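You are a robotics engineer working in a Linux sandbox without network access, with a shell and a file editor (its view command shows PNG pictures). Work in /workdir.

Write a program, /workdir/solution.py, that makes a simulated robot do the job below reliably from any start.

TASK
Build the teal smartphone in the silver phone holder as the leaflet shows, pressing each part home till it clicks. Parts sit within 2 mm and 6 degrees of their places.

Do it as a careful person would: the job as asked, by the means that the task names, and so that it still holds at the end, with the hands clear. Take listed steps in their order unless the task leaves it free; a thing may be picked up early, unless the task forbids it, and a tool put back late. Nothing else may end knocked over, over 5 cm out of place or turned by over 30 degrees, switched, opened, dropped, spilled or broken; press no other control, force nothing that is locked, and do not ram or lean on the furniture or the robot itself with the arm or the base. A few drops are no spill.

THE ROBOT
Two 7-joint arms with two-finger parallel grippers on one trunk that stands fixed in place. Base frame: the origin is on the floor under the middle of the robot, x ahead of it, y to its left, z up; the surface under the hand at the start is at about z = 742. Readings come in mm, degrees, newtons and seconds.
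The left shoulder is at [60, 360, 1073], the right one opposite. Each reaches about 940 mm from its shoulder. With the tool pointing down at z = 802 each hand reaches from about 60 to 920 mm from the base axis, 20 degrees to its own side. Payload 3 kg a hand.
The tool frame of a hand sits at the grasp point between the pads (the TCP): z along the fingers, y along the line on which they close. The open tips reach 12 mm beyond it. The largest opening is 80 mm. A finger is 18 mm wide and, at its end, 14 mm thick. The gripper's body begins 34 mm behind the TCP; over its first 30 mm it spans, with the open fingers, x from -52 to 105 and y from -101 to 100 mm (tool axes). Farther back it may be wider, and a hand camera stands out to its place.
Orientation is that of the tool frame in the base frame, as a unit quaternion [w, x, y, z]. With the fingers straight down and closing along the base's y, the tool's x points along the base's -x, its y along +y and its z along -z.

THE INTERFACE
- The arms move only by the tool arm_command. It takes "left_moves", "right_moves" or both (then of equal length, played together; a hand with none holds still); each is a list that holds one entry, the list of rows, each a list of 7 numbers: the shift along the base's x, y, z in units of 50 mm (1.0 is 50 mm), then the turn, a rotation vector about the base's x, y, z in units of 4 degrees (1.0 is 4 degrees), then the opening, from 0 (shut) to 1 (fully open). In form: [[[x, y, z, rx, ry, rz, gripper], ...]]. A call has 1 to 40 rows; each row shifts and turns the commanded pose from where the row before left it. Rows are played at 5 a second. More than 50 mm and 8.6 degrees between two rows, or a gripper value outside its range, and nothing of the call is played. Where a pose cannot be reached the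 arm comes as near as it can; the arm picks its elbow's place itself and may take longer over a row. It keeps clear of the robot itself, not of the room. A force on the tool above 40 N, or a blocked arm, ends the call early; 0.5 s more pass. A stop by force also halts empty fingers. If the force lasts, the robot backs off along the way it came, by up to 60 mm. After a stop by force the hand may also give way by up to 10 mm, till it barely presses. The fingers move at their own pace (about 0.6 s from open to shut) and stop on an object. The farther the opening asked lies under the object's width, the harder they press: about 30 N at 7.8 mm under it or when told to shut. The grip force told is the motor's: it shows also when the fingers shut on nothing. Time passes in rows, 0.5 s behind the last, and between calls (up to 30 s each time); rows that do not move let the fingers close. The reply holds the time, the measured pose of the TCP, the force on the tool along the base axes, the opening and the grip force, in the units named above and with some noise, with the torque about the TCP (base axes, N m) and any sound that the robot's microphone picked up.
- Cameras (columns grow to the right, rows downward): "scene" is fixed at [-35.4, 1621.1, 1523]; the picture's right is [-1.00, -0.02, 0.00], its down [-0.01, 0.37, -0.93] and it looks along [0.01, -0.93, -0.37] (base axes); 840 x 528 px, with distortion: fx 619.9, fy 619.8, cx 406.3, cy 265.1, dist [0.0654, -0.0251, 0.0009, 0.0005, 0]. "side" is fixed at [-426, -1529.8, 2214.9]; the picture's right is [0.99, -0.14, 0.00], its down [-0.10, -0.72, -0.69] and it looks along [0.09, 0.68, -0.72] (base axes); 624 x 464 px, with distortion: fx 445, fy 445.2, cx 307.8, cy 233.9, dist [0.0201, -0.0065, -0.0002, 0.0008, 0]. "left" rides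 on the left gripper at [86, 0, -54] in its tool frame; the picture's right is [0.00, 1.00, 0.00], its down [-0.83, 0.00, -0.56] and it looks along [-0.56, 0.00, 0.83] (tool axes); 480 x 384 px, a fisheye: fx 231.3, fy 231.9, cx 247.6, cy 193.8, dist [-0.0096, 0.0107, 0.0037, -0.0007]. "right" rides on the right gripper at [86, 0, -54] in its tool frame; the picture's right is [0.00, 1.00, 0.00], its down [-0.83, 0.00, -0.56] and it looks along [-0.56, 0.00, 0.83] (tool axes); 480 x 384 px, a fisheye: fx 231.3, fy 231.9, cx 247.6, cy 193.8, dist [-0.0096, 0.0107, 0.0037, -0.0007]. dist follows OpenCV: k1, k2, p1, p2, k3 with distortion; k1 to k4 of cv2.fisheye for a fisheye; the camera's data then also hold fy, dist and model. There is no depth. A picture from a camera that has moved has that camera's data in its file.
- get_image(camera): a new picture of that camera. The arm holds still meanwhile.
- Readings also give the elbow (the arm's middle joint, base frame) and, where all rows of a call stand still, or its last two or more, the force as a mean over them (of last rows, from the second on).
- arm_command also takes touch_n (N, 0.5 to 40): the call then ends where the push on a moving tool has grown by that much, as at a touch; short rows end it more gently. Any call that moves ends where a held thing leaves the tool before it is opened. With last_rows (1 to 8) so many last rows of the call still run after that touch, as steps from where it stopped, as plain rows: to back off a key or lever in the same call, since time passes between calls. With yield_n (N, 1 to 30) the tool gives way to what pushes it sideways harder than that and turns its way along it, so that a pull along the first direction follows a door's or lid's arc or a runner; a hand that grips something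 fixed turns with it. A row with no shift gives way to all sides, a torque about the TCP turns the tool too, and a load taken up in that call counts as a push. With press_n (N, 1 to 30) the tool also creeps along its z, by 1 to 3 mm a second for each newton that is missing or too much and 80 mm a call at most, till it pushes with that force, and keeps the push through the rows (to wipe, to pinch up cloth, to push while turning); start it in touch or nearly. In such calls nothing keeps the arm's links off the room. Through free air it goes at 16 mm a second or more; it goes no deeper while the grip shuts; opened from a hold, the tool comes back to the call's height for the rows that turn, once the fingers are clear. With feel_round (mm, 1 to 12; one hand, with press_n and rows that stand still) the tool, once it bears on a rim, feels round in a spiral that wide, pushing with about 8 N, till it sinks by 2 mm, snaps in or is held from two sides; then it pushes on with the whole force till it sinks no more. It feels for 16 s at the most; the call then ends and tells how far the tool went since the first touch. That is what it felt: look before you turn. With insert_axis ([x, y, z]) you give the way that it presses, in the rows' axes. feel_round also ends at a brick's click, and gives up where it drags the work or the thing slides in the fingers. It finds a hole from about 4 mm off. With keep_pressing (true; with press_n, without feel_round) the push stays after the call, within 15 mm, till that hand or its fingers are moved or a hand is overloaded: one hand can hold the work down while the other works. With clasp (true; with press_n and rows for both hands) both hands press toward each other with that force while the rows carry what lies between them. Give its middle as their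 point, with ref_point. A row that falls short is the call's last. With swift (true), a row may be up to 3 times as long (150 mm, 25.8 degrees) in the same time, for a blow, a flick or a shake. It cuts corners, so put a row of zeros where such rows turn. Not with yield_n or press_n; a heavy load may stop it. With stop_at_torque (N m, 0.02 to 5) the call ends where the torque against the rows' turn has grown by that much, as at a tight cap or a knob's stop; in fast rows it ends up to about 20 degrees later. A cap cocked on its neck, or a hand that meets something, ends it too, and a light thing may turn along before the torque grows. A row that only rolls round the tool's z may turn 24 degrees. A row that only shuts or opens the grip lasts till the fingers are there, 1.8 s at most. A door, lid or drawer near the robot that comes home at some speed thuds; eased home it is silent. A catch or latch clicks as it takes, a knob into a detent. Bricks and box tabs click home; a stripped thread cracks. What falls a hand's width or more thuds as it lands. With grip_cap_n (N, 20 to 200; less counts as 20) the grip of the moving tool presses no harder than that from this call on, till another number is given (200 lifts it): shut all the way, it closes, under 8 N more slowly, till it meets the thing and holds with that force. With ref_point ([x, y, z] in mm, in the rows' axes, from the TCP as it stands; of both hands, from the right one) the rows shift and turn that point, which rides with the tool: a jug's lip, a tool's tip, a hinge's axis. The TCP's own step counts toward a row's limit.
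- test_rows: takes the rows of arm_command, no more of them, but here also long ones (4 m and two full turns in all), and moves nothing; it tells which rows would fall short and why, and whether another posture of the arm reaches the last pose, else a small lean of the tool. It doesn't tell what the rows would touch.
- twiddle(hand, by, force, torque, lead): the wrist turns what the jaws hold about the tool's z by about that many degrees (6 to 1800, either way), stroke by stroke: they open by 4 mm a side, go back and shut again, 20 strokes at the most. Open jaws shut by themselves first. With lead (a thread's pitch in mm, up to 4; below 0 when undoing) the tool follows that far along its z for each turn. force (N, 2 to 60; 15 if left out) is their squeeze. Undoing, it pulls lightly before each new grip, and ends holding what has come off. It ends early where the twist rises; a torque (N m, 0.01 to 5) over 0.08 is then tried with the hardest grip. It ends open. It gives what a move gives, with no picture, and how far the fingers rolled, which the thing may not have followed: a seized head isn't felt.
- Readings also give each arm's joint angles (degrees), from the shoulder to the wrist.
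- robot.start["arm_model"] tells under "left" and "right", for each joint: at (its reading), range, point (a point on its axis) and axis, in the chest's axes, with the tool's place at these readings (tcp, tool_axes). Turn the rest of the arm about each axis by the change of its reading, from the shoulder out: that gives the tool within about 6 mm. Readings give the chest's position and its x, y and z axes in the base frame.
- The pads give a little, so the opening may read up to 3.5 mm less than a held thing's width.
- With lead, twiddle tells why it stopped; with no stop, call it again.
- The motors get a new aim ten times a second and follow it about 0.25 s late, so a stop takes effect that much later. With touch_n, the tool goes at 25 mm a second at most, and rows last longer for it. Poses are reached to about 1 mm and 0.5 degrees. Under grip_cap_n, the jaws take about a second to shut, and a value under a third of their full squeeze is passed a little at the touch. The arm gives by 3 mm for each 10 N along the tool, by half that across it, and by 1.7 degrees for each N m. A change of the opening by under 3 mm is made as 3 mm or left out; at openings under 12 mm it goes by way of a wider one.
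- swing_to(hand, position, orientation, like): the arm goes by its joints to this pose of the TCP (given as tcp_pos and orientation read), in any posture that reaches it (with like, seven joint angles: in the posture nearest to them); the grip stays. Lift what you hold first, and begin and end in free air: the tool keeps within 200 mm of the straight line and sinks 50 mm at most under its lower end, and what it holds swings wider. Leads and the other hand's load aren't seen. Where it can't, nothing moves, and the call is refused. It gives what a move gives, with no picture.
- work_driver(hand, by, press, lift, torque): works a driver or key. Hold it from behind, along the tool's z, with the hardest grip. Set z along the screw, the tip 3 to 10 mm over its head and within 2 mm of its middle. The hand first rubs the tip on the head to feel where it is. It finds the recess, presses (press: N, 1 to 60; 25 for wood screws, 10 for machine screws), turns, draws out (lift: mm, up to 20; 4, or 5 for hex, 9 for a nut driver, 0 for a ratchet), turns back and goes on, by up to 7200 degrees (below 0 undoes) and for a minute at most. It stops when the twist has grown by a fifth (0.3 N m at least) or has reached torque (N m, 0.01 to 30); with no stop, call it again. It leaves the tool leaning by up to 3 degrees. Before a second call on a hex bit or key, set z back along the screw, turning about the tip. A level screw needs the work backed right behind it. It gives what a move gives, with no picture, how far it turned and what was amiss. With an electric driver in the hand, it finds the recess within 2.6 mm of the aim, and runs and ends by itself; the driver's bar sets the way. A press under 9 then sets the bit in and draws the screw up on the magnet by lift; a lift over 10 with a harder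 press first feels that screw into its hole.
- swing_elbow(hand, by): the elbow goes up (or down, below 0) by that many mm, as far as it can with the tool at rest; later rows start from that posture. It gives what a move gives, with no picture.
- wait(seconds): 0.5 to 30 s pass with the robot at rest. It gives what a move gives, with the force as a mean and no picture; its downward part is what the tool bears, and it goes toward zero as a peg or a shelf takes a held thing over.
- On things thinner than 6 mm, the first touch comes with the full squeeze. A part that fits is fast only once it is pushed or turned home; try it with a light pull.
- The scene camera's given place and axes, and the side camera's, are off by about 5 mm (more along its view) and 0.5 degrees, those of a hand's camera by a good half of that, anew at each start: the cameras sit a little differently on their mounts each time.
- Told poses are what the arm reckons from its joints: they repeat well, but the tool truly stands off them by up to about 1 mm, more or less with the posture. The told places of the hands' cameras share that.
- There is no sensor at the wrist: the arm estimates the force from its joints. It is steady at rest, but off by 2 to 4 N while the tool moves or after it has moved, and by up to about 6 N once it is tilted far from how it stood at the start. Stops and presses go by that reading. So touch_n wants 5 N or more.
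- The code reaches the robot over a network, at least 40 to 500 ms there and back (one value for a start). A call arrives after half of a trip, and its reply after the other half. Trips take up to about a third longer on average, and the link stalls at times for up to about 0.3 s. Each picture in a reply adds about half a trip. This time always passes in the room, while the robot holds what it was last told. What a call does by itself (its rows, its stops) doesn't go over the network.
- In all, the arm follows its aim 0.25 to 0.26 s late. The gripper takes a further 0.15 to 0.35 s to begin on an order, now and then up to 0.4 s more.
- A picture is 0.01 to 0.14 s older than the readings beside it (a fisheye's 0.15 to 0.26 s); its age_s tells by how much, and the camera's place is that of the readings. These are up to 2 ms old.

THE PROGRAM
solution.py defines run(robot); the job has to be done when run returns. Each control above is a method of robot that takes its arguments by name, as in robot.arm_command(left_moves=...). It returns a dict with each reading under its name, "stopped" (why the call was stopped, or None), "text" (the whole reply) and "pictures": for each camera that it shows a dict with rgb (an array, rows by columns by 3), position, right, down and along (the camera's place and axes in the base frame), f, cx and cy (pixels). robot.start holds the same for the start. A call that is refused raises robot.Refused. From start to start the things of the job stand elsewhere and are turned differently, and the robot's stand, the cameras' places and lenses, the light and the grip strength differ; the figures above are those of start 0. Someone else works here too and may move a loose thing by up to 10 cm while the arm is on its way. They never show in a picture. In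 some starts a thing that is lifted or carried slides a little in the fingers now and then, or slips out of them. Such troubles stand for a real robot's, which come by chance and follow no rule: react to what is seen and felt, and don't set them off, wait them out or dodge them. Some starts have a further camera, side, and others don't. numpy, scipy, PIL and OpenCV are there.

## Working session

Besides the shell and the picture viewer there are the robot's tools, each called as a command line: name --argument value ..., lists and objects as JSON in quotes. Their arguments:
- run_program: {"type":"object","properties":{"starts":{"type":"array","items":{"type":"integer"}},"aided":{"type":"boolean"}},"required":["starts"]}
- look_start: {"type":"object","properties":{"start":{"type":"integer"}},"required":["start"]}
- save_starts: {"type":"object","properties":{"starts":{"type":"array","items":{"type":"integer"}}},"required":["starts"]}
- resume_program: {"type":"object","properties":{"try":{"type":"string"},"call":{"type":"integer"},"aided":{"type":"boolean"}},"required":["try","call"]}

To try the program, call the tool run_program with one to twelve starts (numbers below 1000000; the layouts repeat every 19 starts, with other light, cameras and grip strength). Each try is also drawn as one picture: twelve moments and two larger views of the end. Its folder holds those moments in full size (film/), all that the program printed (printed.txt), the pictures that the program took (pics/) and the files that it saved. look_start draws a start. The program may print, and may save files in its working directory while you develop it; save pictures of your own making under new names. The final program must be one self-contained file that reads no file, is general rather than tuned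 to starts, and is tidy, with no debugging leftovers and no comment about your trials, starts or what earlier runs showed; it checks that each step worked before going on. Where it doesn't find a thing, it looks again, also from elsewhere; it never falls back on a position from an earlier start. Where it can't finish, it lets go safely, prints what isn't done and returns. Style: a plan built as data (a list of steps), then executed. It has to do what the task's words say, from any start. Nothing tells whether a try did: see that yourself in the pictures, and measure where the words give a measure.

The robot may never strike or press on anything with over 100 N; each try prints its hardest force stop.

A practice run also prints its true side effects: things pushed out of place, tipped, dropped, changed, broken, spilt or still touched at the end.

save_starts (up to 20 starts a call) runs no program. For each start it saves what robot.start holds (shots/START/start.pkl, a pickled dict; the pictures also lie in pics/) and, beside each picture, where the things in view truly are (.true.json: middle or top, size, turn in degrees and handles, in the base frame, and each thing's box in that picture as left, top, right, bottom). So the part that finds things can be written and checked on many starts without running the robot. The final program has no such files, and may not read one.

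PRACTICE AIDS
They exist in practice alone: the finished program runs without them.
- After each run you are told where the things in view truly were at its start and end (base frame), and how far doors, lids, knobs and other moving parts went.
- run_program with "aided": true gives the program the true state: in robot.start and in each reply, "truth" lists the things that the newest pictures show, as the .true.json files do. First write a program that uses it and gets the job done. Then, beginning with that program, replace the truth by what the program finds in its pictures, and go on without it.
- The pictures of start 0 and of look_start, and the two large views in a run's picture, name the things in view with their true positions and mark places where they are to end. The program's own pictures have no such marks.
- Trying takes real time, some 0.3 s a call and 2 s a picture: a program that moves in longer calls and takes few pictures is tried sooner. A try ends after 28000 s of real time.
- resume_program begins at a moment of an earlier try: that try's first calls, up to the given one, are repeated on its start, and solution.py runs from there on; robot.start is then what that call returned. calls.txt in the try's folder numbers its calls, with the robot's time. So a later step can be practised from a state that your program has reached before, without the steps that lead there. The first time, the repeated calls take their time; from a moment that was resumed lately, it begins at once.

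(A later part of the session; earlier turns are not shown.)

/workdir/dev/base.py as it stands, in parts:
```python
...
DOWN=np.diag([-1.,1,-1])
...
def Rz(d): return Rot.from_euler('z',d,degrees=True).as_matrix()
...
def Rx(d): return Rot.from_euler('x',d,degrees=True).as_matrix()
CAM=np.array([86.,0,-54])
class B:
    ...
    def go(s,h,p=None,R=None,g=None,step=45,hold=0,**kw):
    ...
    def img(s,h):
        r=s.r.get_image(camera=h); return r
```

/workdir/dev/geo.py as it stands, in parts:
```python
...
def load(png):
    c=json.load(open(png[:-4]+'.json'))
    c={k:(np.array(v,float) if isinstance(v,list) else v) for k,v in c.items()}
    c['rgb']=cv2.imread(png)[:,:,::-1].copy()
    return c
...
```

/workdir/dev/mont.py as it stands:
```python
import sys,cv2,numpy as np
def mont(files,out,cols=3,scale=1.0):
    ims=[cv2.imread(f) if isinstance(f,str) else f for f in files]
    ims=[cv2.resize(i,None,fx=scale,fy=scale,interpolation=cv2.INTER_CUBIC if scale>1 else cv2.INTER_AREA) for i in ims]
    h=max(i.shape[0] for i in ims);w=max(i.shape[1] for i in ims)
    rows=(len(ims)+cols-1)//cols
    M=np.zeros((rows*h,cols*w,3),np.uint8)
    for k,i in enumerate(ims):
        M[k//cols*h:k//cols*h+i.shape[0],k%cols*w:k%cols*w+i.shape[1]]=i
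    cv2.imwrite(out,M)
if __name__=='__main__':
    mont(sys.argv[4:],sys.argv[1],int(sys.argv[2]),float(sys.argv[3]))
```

View /workdir/v/a.png

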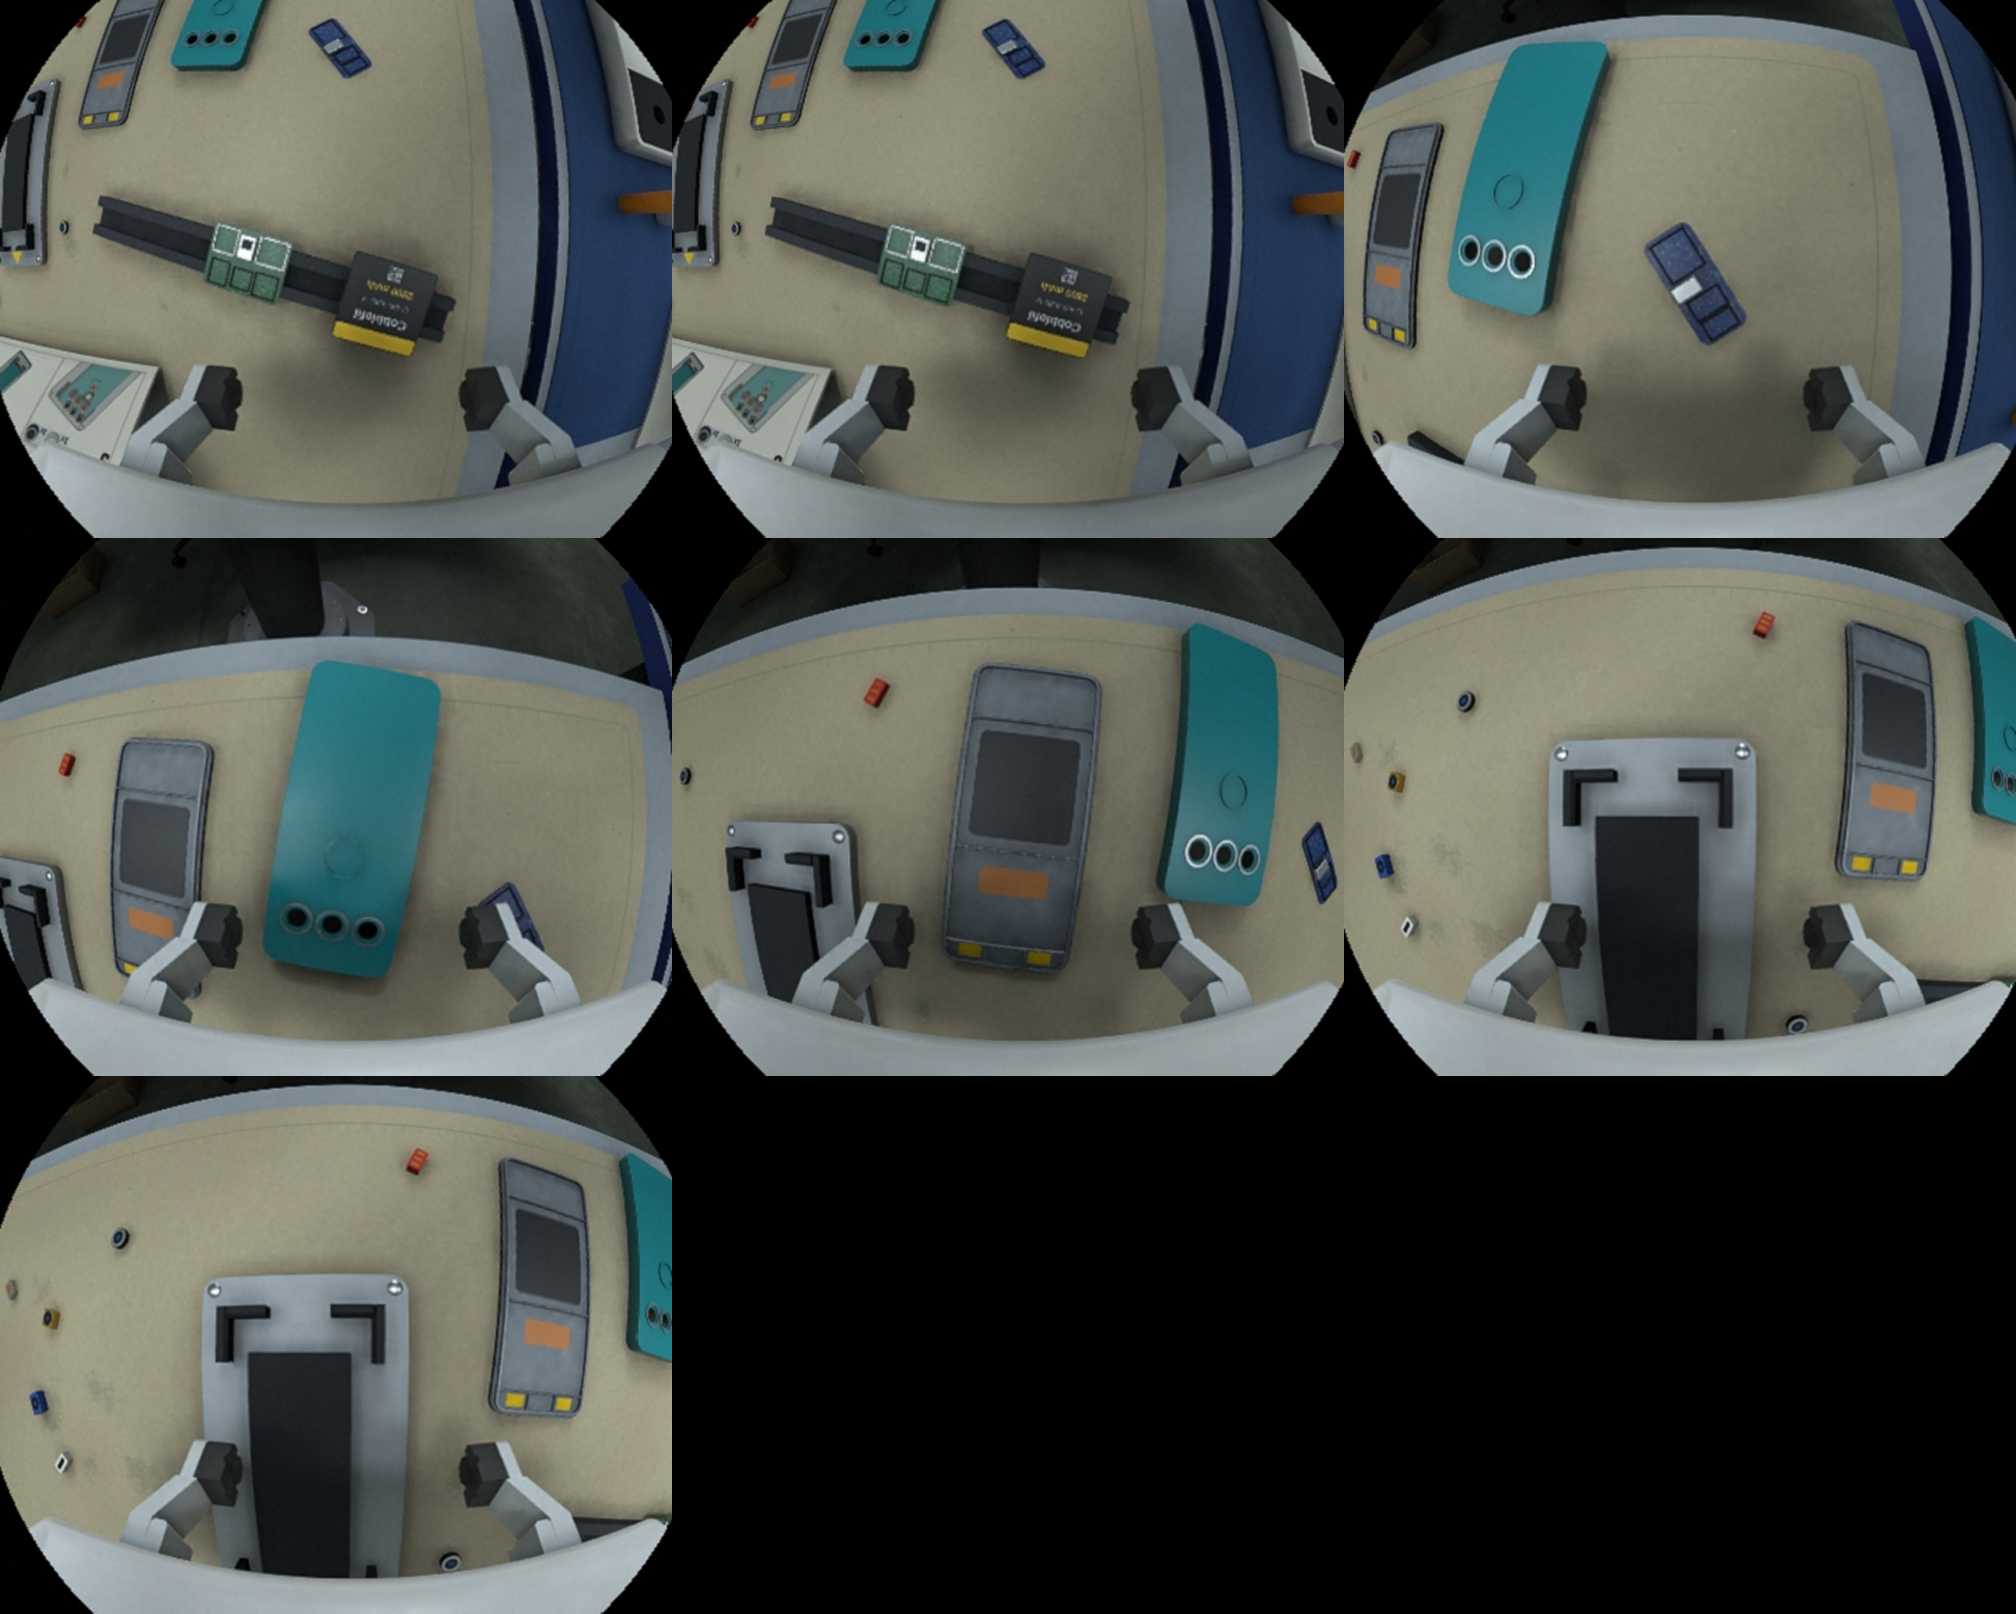

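View /workdir/v/b.png

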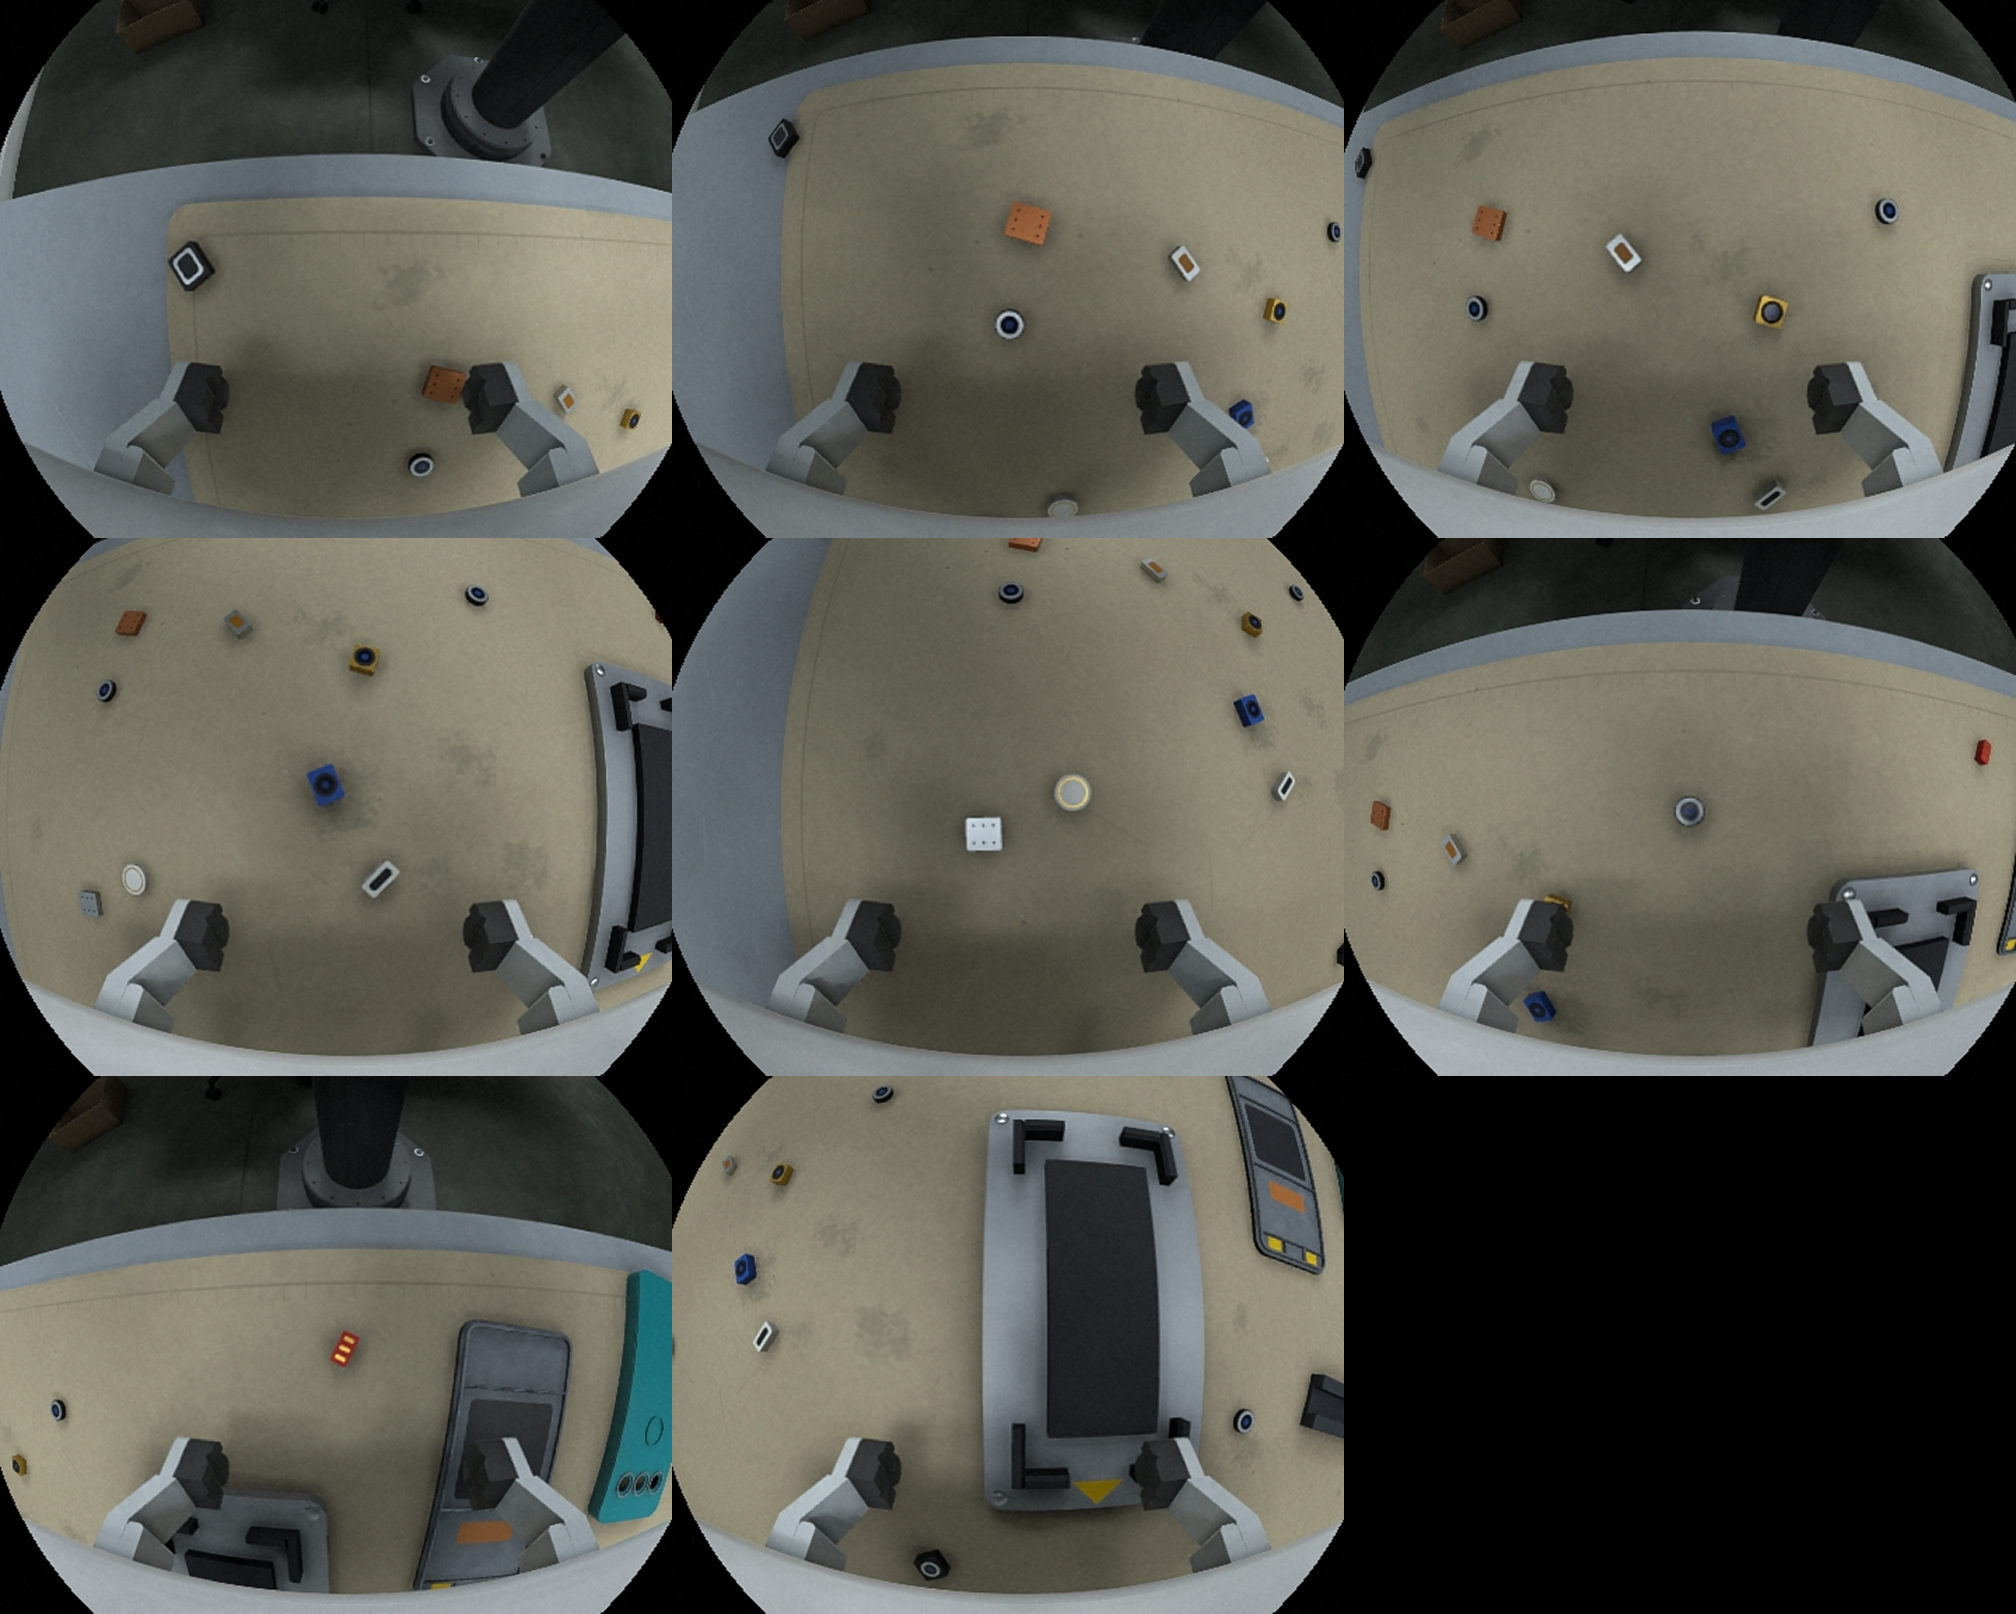

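```bash
cd /workdir; python3 dev/mont.py v/a.png 4 1 $(for s in 6 7 8 9 10 11; do echo shots/$s/pics/000_right.png shots/$s/pics/000_left.png; done);python3 dev/mont.py v/b.png 4 1 $(for s in 12 13 14 15 16 17 18; do echo shots/$s/pics/000_right.png shots/$s/pics/000_left.png; done)
python3 - <<'E'
import json,glob,pickle
for s in range(19):
    T={}
    for f in glob.glob(f'shots/{s}/pics/*.true.json'):
        for t in json.load(open(f))['things']:
            T[(t['name'],tuple(t['centre']))]=t
    print(s,[(k[0],t['tilt'],t['foot_top_z'],t['size']) for k,t in T.items() if t['tilt']!=0 or (t['foot_top_z'][0]!=742 and k[0] not in('main board','slim battery')) or k[0] in ('board rest','fingerprint reader')])
E
```

```text
0 []
1 []
2 [('lens cap', 13, [739.0, 747.0], [12.0, 12.0, 4.0]), ('fingerprint reader', 0, [742.0, 746.0], [15.0, 15.0, 4.0])]
3 []
4 []
5 [('charging board', 3, [745.0, 753.0], [53.0, 23.0, 6.0]), ('processor shield', 0, [740.0, 744.0], [16.0, 14.0, 4.0])]
6 [('charging board', 0, [750.0, 756.0], [53.0, 23.0, 6.0])]
7 []
8 []
9 [('charging board', 0, [753.0, 758.0], [53.0, 23.0, 6.0]), ('fingerprint reader', 0, [742.0, 746.0], [15.0, 15.0, 4.0]), ('board rest', 0, [742.0, 753.0], [270.0, 30.0, 11.0])]
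10 [('headphone port', 10, [740.0, 748.0], [7.0, 13.0, 6.0])]
11 [('fingerprint reader', 0, [742.0, 746.0], [15.0, 15.0, 4.0])]
12 [('charging board', 11, [742.0, 755.0], [53.0, 23.0, 6.0])]
13 []
14 [('charging board', 28, [742.0, 758.0], [53.0, 23.0, 6.0])]
15 []
16 []
17 [('charging board', 2, [753.0, 760.0], [53.0, 23.0, 6.0]), ('lens cap', 12, [739.0, 747.0], [12.0, 12.0, 4.0]), ('fingerprint reader', 0, [742.0, 746.0], [15.0, 15.0, 4.0]), ('board rest', 0, [742.0, 753.0], [270.0, 30.0, 11.0])]
18 [('charging board', 4, [751.0, 761.0], [53.0, 23.0, 6.0])]
```

View /workdir/v/a.png

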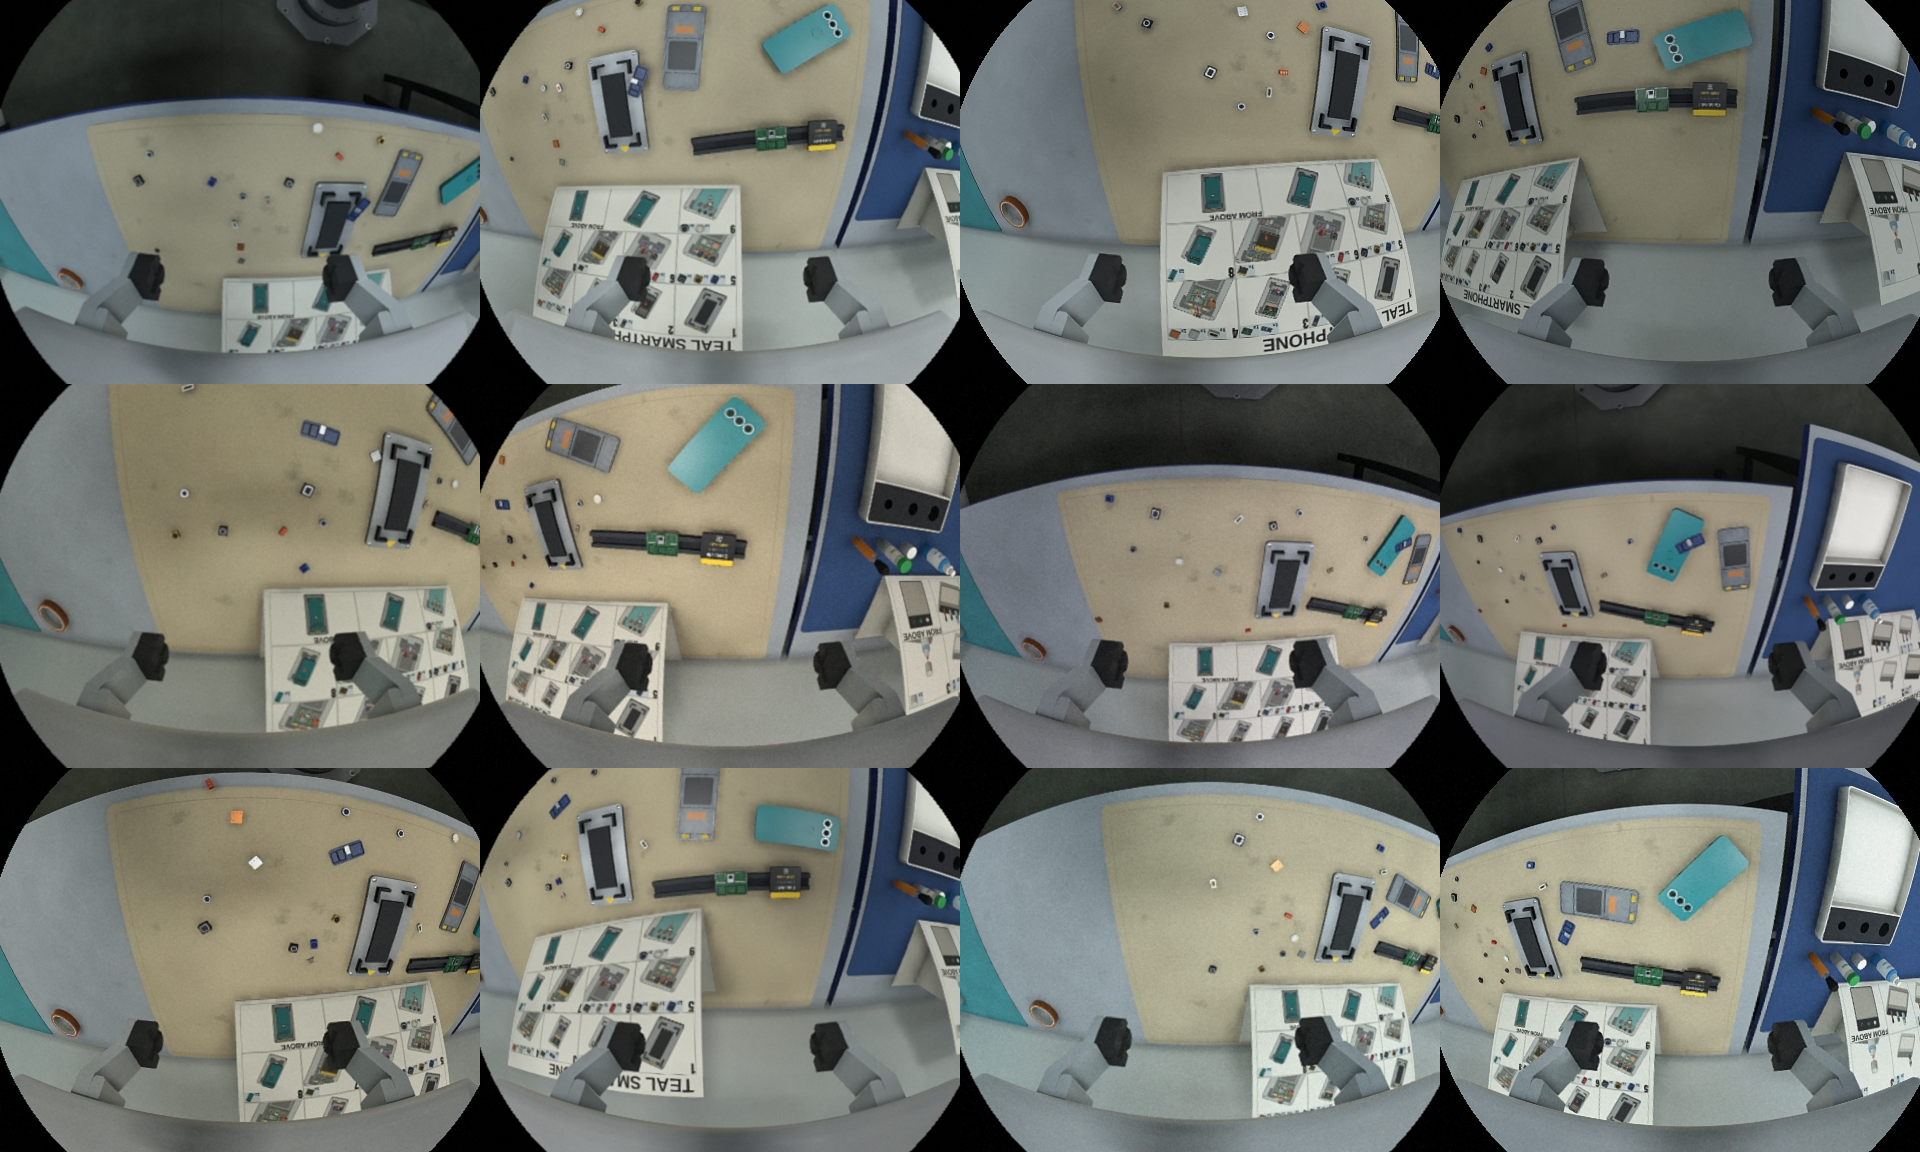

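View /workdir/v/b.png

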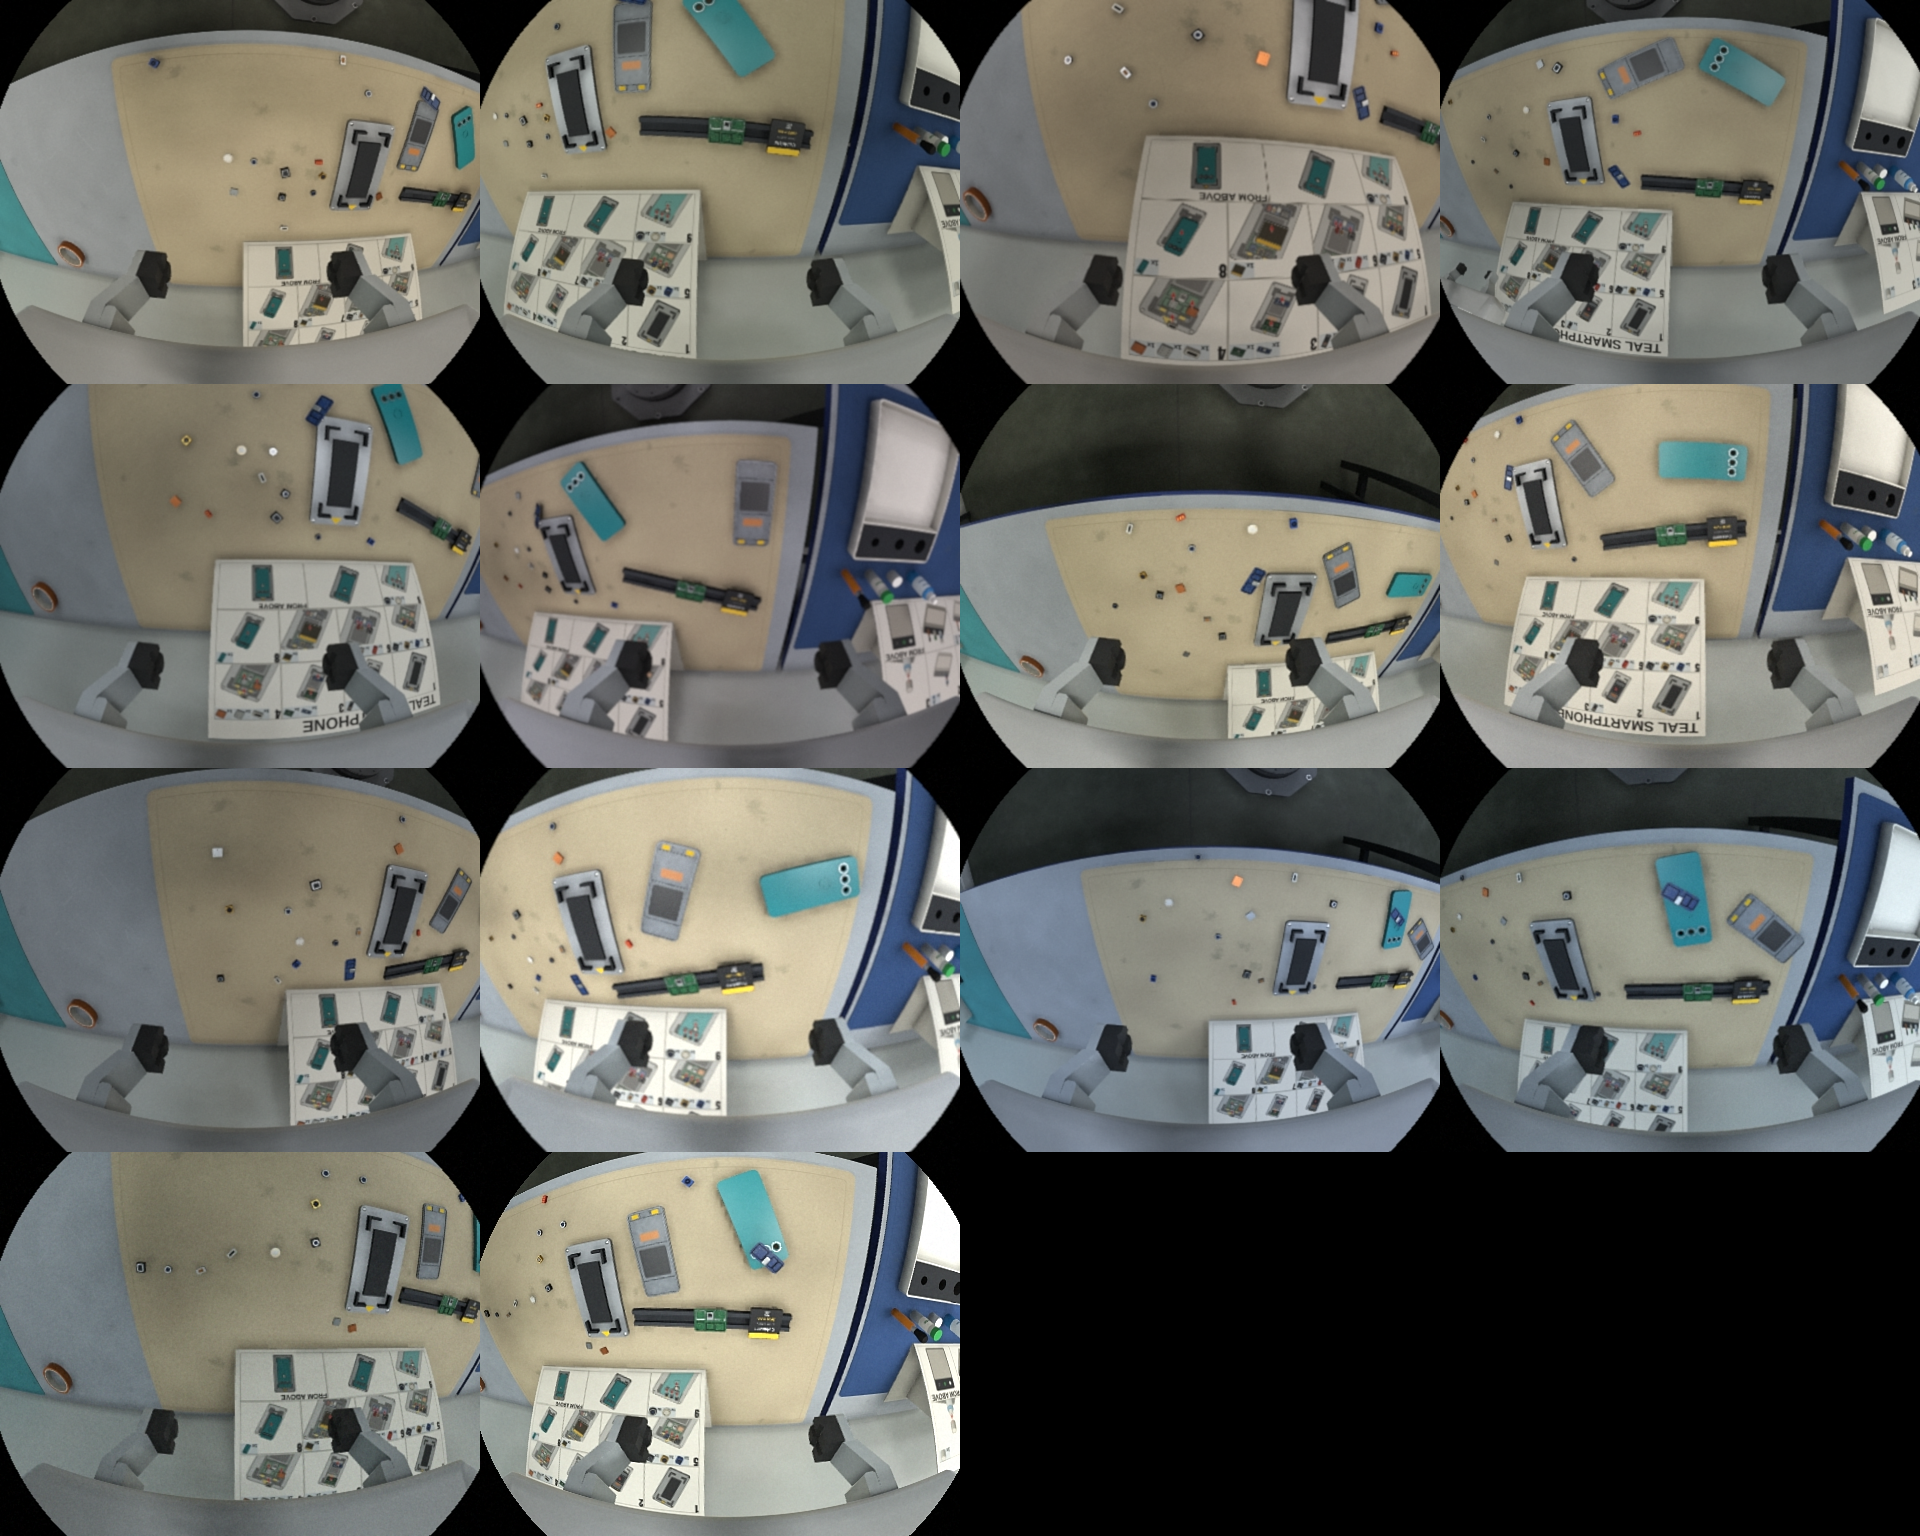

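```bash
cd /workdir; cat > dev/e3.py <<'E'
def run(robot):
    b=B(robot)
    R=Rx(55.7)@Rz(90)@DOWN
    b.go('left',[520,150,1000])
    b.go('right',[520,-300,1050],Rz(90)@DOWN)
    cam=np.array([520,-110,980.])
    b.go('right',cam-R@CAM,R,hold=2)
    for yaw,d in ((-90,165),(0,215)):
        b.go('left',cam+[0,d+60,10],Rz(yaw)@DOWN)
        for g in (1,0.2,0):
            b.go('left',cam+[0,d,10],Rz(yaw)@DOWN,g=g,hold=6); b.img('right'); b.img('left')
    b.go('left',cam+[0,300,10])
    RL=Rx(-70)@Rz(-90)@DOWN
    b.go('left',cam+[0,220,10],Rz(-90)@DOWN)
    b.go('left',cam+[0,220,10],RL)
    for g in (0,.2):
        b.go('left',cam+[0,135,-15],RL,g=g,hold=6); b.img('right')
    b.go('left',cam+[0,300,10],RL)
    b.go('left',[620,330,850],DOWN)
    for g in (1,.5,.2,0):
        b.go('left',[620,330,765],DOWN,g=g,hold=5)
        b.go('left',[620,330,745],step=1,touch_n=6)
        print(b.last['text'])
        r=robot.wait(seconds=0.5); print(r['left_tcp_pos'],r['left_force'])
        b.img('left')
        b.go('left',[620,330,765])
E
cat dev/base.py dev/e3.py > solution.py
```

```text
(no output)
```

run_program --starts '[0]' --aided true

```text
start 0: the program ran to its end; ended at 83 s after 52 calls; force stops 0; side effects: none; picture: runs/004_start0/film.png
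truly, at the start (base frame, mm): phone frame middle [537.0, 46.0, 745.0], turned -97.0 degrees; main board middle [718.0, 179.0, 756.0], turned -106.0 degrees; charging board middle [566.0, 235.0, 745.0], turned 33.0 degrees; processor shield middle [515.0, -375.0, 744.0], turned -106.0 degrees; radio shield middle [669.0, -393.0, 744.0], turned -179.0 degrees; earpiece middle [647.0, -242.0, 745.0], turned 136.0 degrees; main camera middle [757.0, -155.0, 745.0], turned 26.0 degrees; wide camera middle [555.0, -247.0, 745.0], turned -16.0 degrees; zoom camera middle [609.0, -263.0, 745.0], turned -68.0 degrees; loudspeaker middle [467.0, -417.0, 745.0], turned -18.0 degrees; vibration unit middle [531.0, -307.0, 744.0], turned -51.0 degrees; headphone port middle [477.0, -24.0, 745.0], turned 63.0 degrees; slim battery middle [743.0, 265.0, 756.0], turned -106.0 degrees; back cover middle [508.0, 150.0, 748.0], turned -100.0 degrees; lens cap middle [511.0, -189.0, 744.0], turned -142.0 degrees; lens cap middle [556.0, -383.0, 744.0], turned 98.0 degrees
truly, at the end (base frame, mm): phone frame middle [537.0, 46.0, 745.0], turned -97.0 degrees; main board middle [718.0, 179.0, 756.0], turned -106.0 degrees; charging board middle [566.0, 235.0, 745.0], turned 33.0 degrees; slim battery middle [743.0, 265.0, 756.0], turned -106.0 degrees; back cover middle [508.0, 150.0, 748.0], turned -100.0 degrees; lens cap middle [688.0, -3.0, 744.0], turned 85.0 degrees; dust brush middle [665.0, 475.0, 793.0], turned -90.0 degrees; board rest middle [718.0, 179.0, 747.0], turned -106.0 degrees; swab tube middle [667.0, 535.0, 784.0], turned -90.0 degrees; cleaning caddy middle [485.0, 565.0, 757.0], turned -90.0 degrees; spray cap middle [670.0, 600.0, 756.0], turned -90.0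 degrees; screen cleaner bottle middle [670.0, 665.0, 791.0], turned -90.0 degrees; leaflet middle [897.0, -112.0, 875.0], turned -90.0 degrees
.2 [1.7, -1.1, -0.9] 15.8
clock: 72.2
left_tcp_pos: [620.7, 329.7, 754.8]
left_orientation: [0.001, -0.001, 1.0, -0.001]
left_force: [1.7, -1.1, -0.9]
left_torque: [0.18, 0.23, -0.04]
left_grip_width: 15.8
left_finger_force: 0.1
left_joint angles: [23.2, 37.2, -17.8, 121.2, 26.0, 25.1, -14.9]
left_elbow: [303.0, 282.9, 1276.9]
right_tcp_pos: [519.7, -16.4, 1020.8]
right_orientation: [0.329, -0.624, 0.627, 0.33]
right_force: [-0.1, 0.3, -2.5]
right_torque: [0.0, -0.3, -0.13]
right_grip_width: 79.9
right_finger_force: 0.1
right_joint angles: [27.3, 3.2, 0.1, 131.0, 79.0, 48.2, -121.0]
right_elbow: [149.0, -314.0, 1384.1]
left joints allow a turn about the tool's z of: [250.0, -160.0]
chest position: [-0.0, 0.2, 1073.2]
chest axes: [[1.0, 0.0, 0.0], [0.0, 1.0, 0.0], [0.0, 0.0, 1.0]]
stopped in row 14 (left hand): the force on the tool changed by as much as was asked; the commanded pose now lies on the row's line, as far along as the tool got
[619.9, 329.8, 754.9] [2.1, -0.6, -1.3]
left go [620. 330. 765.] err [-0.5 -0.2  0.2] [ 0.   -0.11  0.  ] None [] 74.8 [1.6, -0.8, -3.5] 15.8
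left go [620. 330. 765.] err [-0.5  0.8 -0.2] [-0.11  0.46  0.11] None [] 76.8 [0.8, -1.6, -3.6] 0.0
left go [620. 330. 745.] err [ 0.   0.6 10. ] [0. 0. 0.] stopped in row 13 (left hand): the force on the tool changed by as much as was asked; the commanded pose now lies on the row's line, as far along as the tool got [] 80.1 [0.7, 0.3, 0.4] 0.0
clock: 80.1
left_tcp_pos: [620.0, 330.6, 755.0]
left_orientation: [-0.004, -0.001, 1.0, -0.001]
left_force: [0.7, 0.3, 0.4]
left_torque: [-0.02, 0.11, 0.03]
left_grip_width: 0.0
left_finger_force: 23.3
left_joint angles: [23.1, 37.1, -17.9, 121.1, 25.6, 25.7, -14.7]
left_elbow: [303.0, 284.1, 1278.0]
right_tcp_pos: [519.7, -16.4, 1020.8]
right_orientation: [0.329, -0.624, 0.627, 0.33]
right_force: [0.2, 0.6, -2.2]
right_torque: [-0.03, -0.26, -0.12]
right_grip_width: 79.9
right_finger_force: 0.0
right_joint angles: [27.3, 3.2, 0.1, 131.0, 79.0, 48.2, -121.0]
right_elbow: [149.0, -314.0, 1384.1]
left joints allow a turn about the tool's z of: [250.0, -160.0]
chest position: [-0.0, 0.2, 1073.2]
chest axes: [[1.0, 0.0, 0.0], [0.0, 1.0, 0.0], [0.0, 0.0, 1.0]]
stopped in row 13 (left hand): the force on the tool changed by as much as was asked; the commanded pose now lies on the row's line, as far along as the tool got
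[620.0, 330.5, 755.0] [0.6, 0.2, 0.2]
left go [620. 330. 765.] err [-0.2 -0.4 -0.8] [0. 0. 0.] None [] 82.7 [0.9, 0.4, -2.5] 0.0
```

```bash
cd /workdir; grep -E ' go |^\[' runs/004_start0/printed.txt | cut -c1-250; cd dev; python3 - <<'E'
from geo import *
import glob
from mont import mont
fs=sorted(glob.glob('../runs/004_start0/pics/0*_right.png'))[1:]
print(fs)
ims=[cv2.rotate(load(f)['rgb'][:,:,::-1],cv2.ROTATE_180) for f in fs]
mont(ims,'../v/a.png',3,1.4)
fs=sorted(glob.glob('../runs/004_start0/pics/0*_left.png'))[1:]
print(fs)
mont([load(f)['rgb'][190:,100:400,::-1] for f in fs[-4:]],'../v/b.png',2,3)
E
```

```text
left go [ 520.  150. 1000.] err [-0.4  0.1  0.5] [-0.11 -0.11 -0.  ] None [] 1.5 [2.3, 0.4, -0.9] 79.9
right go [ 520. -300. 1050.] err [-0.1 -0.8  0.1] [0.16 0.16 0.16] None [] 4.7 [1.8, -0.3, -2.9] 79.9
right go [ 520.   -16.9 1020.6] err [-0.4   0.93  0.39] [-0.32  0.15 -0.11] None [] 7.2 [0.3, 0.3, -1.3] 79.9
left go [520. 115. 990.] err [-0.1 -0.5  1.2] [-0.24  0.24 -0.16] None [] 10.4 [0.8, 0.7, -1.5] 79.9
left go [520.  55. 990.] err [ 0.   0.2 -1.2] [ 0.16 -0.32  0.16] None [] 12.7 [1.3, 1.7, -2.5] 79.9
left go [520.  55. 990.] err [0.4 0.3 0.7] [0.16 0.16 0.08] None [] 15.7 [0.5, -0.8, -2.7] 15.8
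left go [520.  55. 990.] err [-0.3 -0.8  0.1] [-0.08 -0.08 -0.16] None [] 18.6 [0.4, -0.9, -4.5] 0.0
left go [520. 165. 990.] err [-0.2  0.4 -0.4] [ 0.   -0.23  0.11] None [] 22.5 [1.5, -0.7, -2.2] 0.0
left go [520. 105. 990.] err [ 0.1 -0.3  0.5] [0.11 0.34 0.11] None [] 24.9 [3.4, 0.2, -2.3] 79.6
left go [520. 105. 990.] err [ 0.  -0.3 -0.6] [-0.23 -0.23 -0.23] None [] 27.8 [3.2, -1.0, -1.3] 16.6
left go [520. 105. 990.] err [-0.4  0.2  0.8] [0.11 0.11 0.  ] None [] 30.7 [2.9, -2.0, -1.2] 0.0
left go [520. 190. 990.] err [ 0.6 -1.2 -0.2] [0. 0. 0.] None [] 33.4 [0.5, 0.6, -1.9] 0.0
left go [520. 110. 990.] err [-1.   0.9 -0.8] [0.16 0.16 0.16] None [] 37.3 [2.1, 0.0, -1.3] 0.0
left go [520. 110. 990.] err [0.5 0.3 0.6] [ 0.04 -0.34 -0.06] None [] 40.0 [2.7, -2.1, -2.8] 0.0
left go [520.  25. 965.] err [0.  0.  0.2] [-0.26  0.01  0.29] None [] 42.4 [1.0, -0.5, -1.6] 0.0
left go [520.  25. 965.] err [0.1 0.  0.3] [-0.01  0.07 -0.05] None [] 44.9 [0.1, -1.1, -2.0] 15.8
left go [520. 190. 990.] err [-0.7 -0.3  0. ] [-0.01  0.07 -0.05] None [] 46.9 [1.5, -2.5, -3.7] 15.8
left go [620. 330. 850.] err [ 0.5  0.  -0.3] [0.23 0.34 0.34] None [] 50.4 [1.3, -1.4, -2.3] 15.8
left go [620. 330. 765.] err [ 0.  -0.2 -0.2] [-0.11 -0.46 -0.34] None [] 52.6 [0.6, 1.4, -2.1] 79.9
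left go [620. 330. 745.] err [ 0.4 -0.4  9.7] [0. 0. 0.] stopped in row 13 (left hand): the force on the tool changed by as much as was asked; the commanded pose now lies on the row's line, as far along as the tool got [] 56.0 [0.5, 1.9, -1.5] 79.9
[620.4, 329.5, 754.7] [0.5, 2.0, -1.3]
left go [620. 330. 765.] err [-0.8  0.6  0. ] [ 0.    0.23 -0.11] None [] 58.7 [1.2, 0.7, -2.0] 79.9
left go [620. 330. 765.] err [0.2 0.1 0.3] [-0.11 -0.23  0.11] None [] 60.6 [1.2, -0.9, -1.7] 40.0
left go [620. 330. 745.] err [0.8 0.  9.8] [0. 0. 0.] stopped in row 13 (left hand): the force on the tool changed by as much as was asked; the commanded pose now lies on the row's line, as far along as the tool got [] 64.1 [1.5, -1.3, -0.8] 40.0
[620.8, 329.9, 754.8] [1.4, -1.3, -0.7]
left go [620. 330. 765.] err [-0.6 -0.1 -0.8] [-0.    0.11 -0.  ] None [] 66.7 [1.6, -0.5, -4.4] 40.0
left go [620. 330. 765.] err [ 0.5 -0.1  0.4] [-0.11 -0.23  0.11] None [] 68.6 [1.8, -0.8, -3.2] 15.8
left go [620. 330. 745.] err [ 0.7 -0.3  9.8] [-0.    0.11 -0.  ] stopped in row 14 (left hand): the force on the tool changed by as much as was asked; the commanded pose now lies on the row's line, as far along as the tool got [] 72.2 [1.7, -1.1, -0
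[619.9, 329.8, 754.9] [2.1, -0.6, -1.3]
left go [620. 330. 765.] err [-0.5 -0.2  0.2] [ 0.   -0.11  0.  ] None [] 74.8 [1.6, -0.8, -3.5] 15.8
left go [620. 330. 765.] err [-0.5  0.8 -0.2] [-0.11  0.46  0.11] None [] 76.8 [0.8, -1.6, -3.6] 0.0
left go [620. 330. 745.] err [ 0.   0.6 10. ] [0. 0. 0.] stopped in row 13 (left hand): the force on the tool changed by as much as was asked; the commanded pose now lies on the row's line, as far along as the tool got [] 80.1 [0.7, 0.3, 0.4] 0.0
[620.0, 330.5, 755.0] [0.6, 0.2, 0.2]
left go [620. 330. 765.] err [-0.2 -0.4 -0.8] [0. 0. 0.] None [] 82.7 [0.9, 0.4, -2.5] 0.0
['../runs/004_start0/pics/008_right.png', '../runs/004_start0/pics/011_right.png', '../runs/004_start0/pics/015_right.png', '../runs/004_start0/pics/020_right.png', '../runs/004_start0/pics/023_right.png', '../runs/004_start0/pics/027_right.png', '../runs/004_start0/pics/035_right.png', '../runs/004_start0/pics/037_right.png']
['../runs/004_start0/pics/009_left.png', '../runs/004_start0/pics/012_left.png', '../runs/004_start0/pics/016_left.png', '../runs/004_start0/pics/021_left.png', '../runs/004_start0/pics/024_left.png', '../runs/004_start0/pics/028_left.png', '../runs/004_start0/pics/045_left.png', '../runs/004_start0/pics/051_left.png', '../runs/004_start0/pics/057_left.png', '../runs/004_start0/pics/063_left.png']
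```

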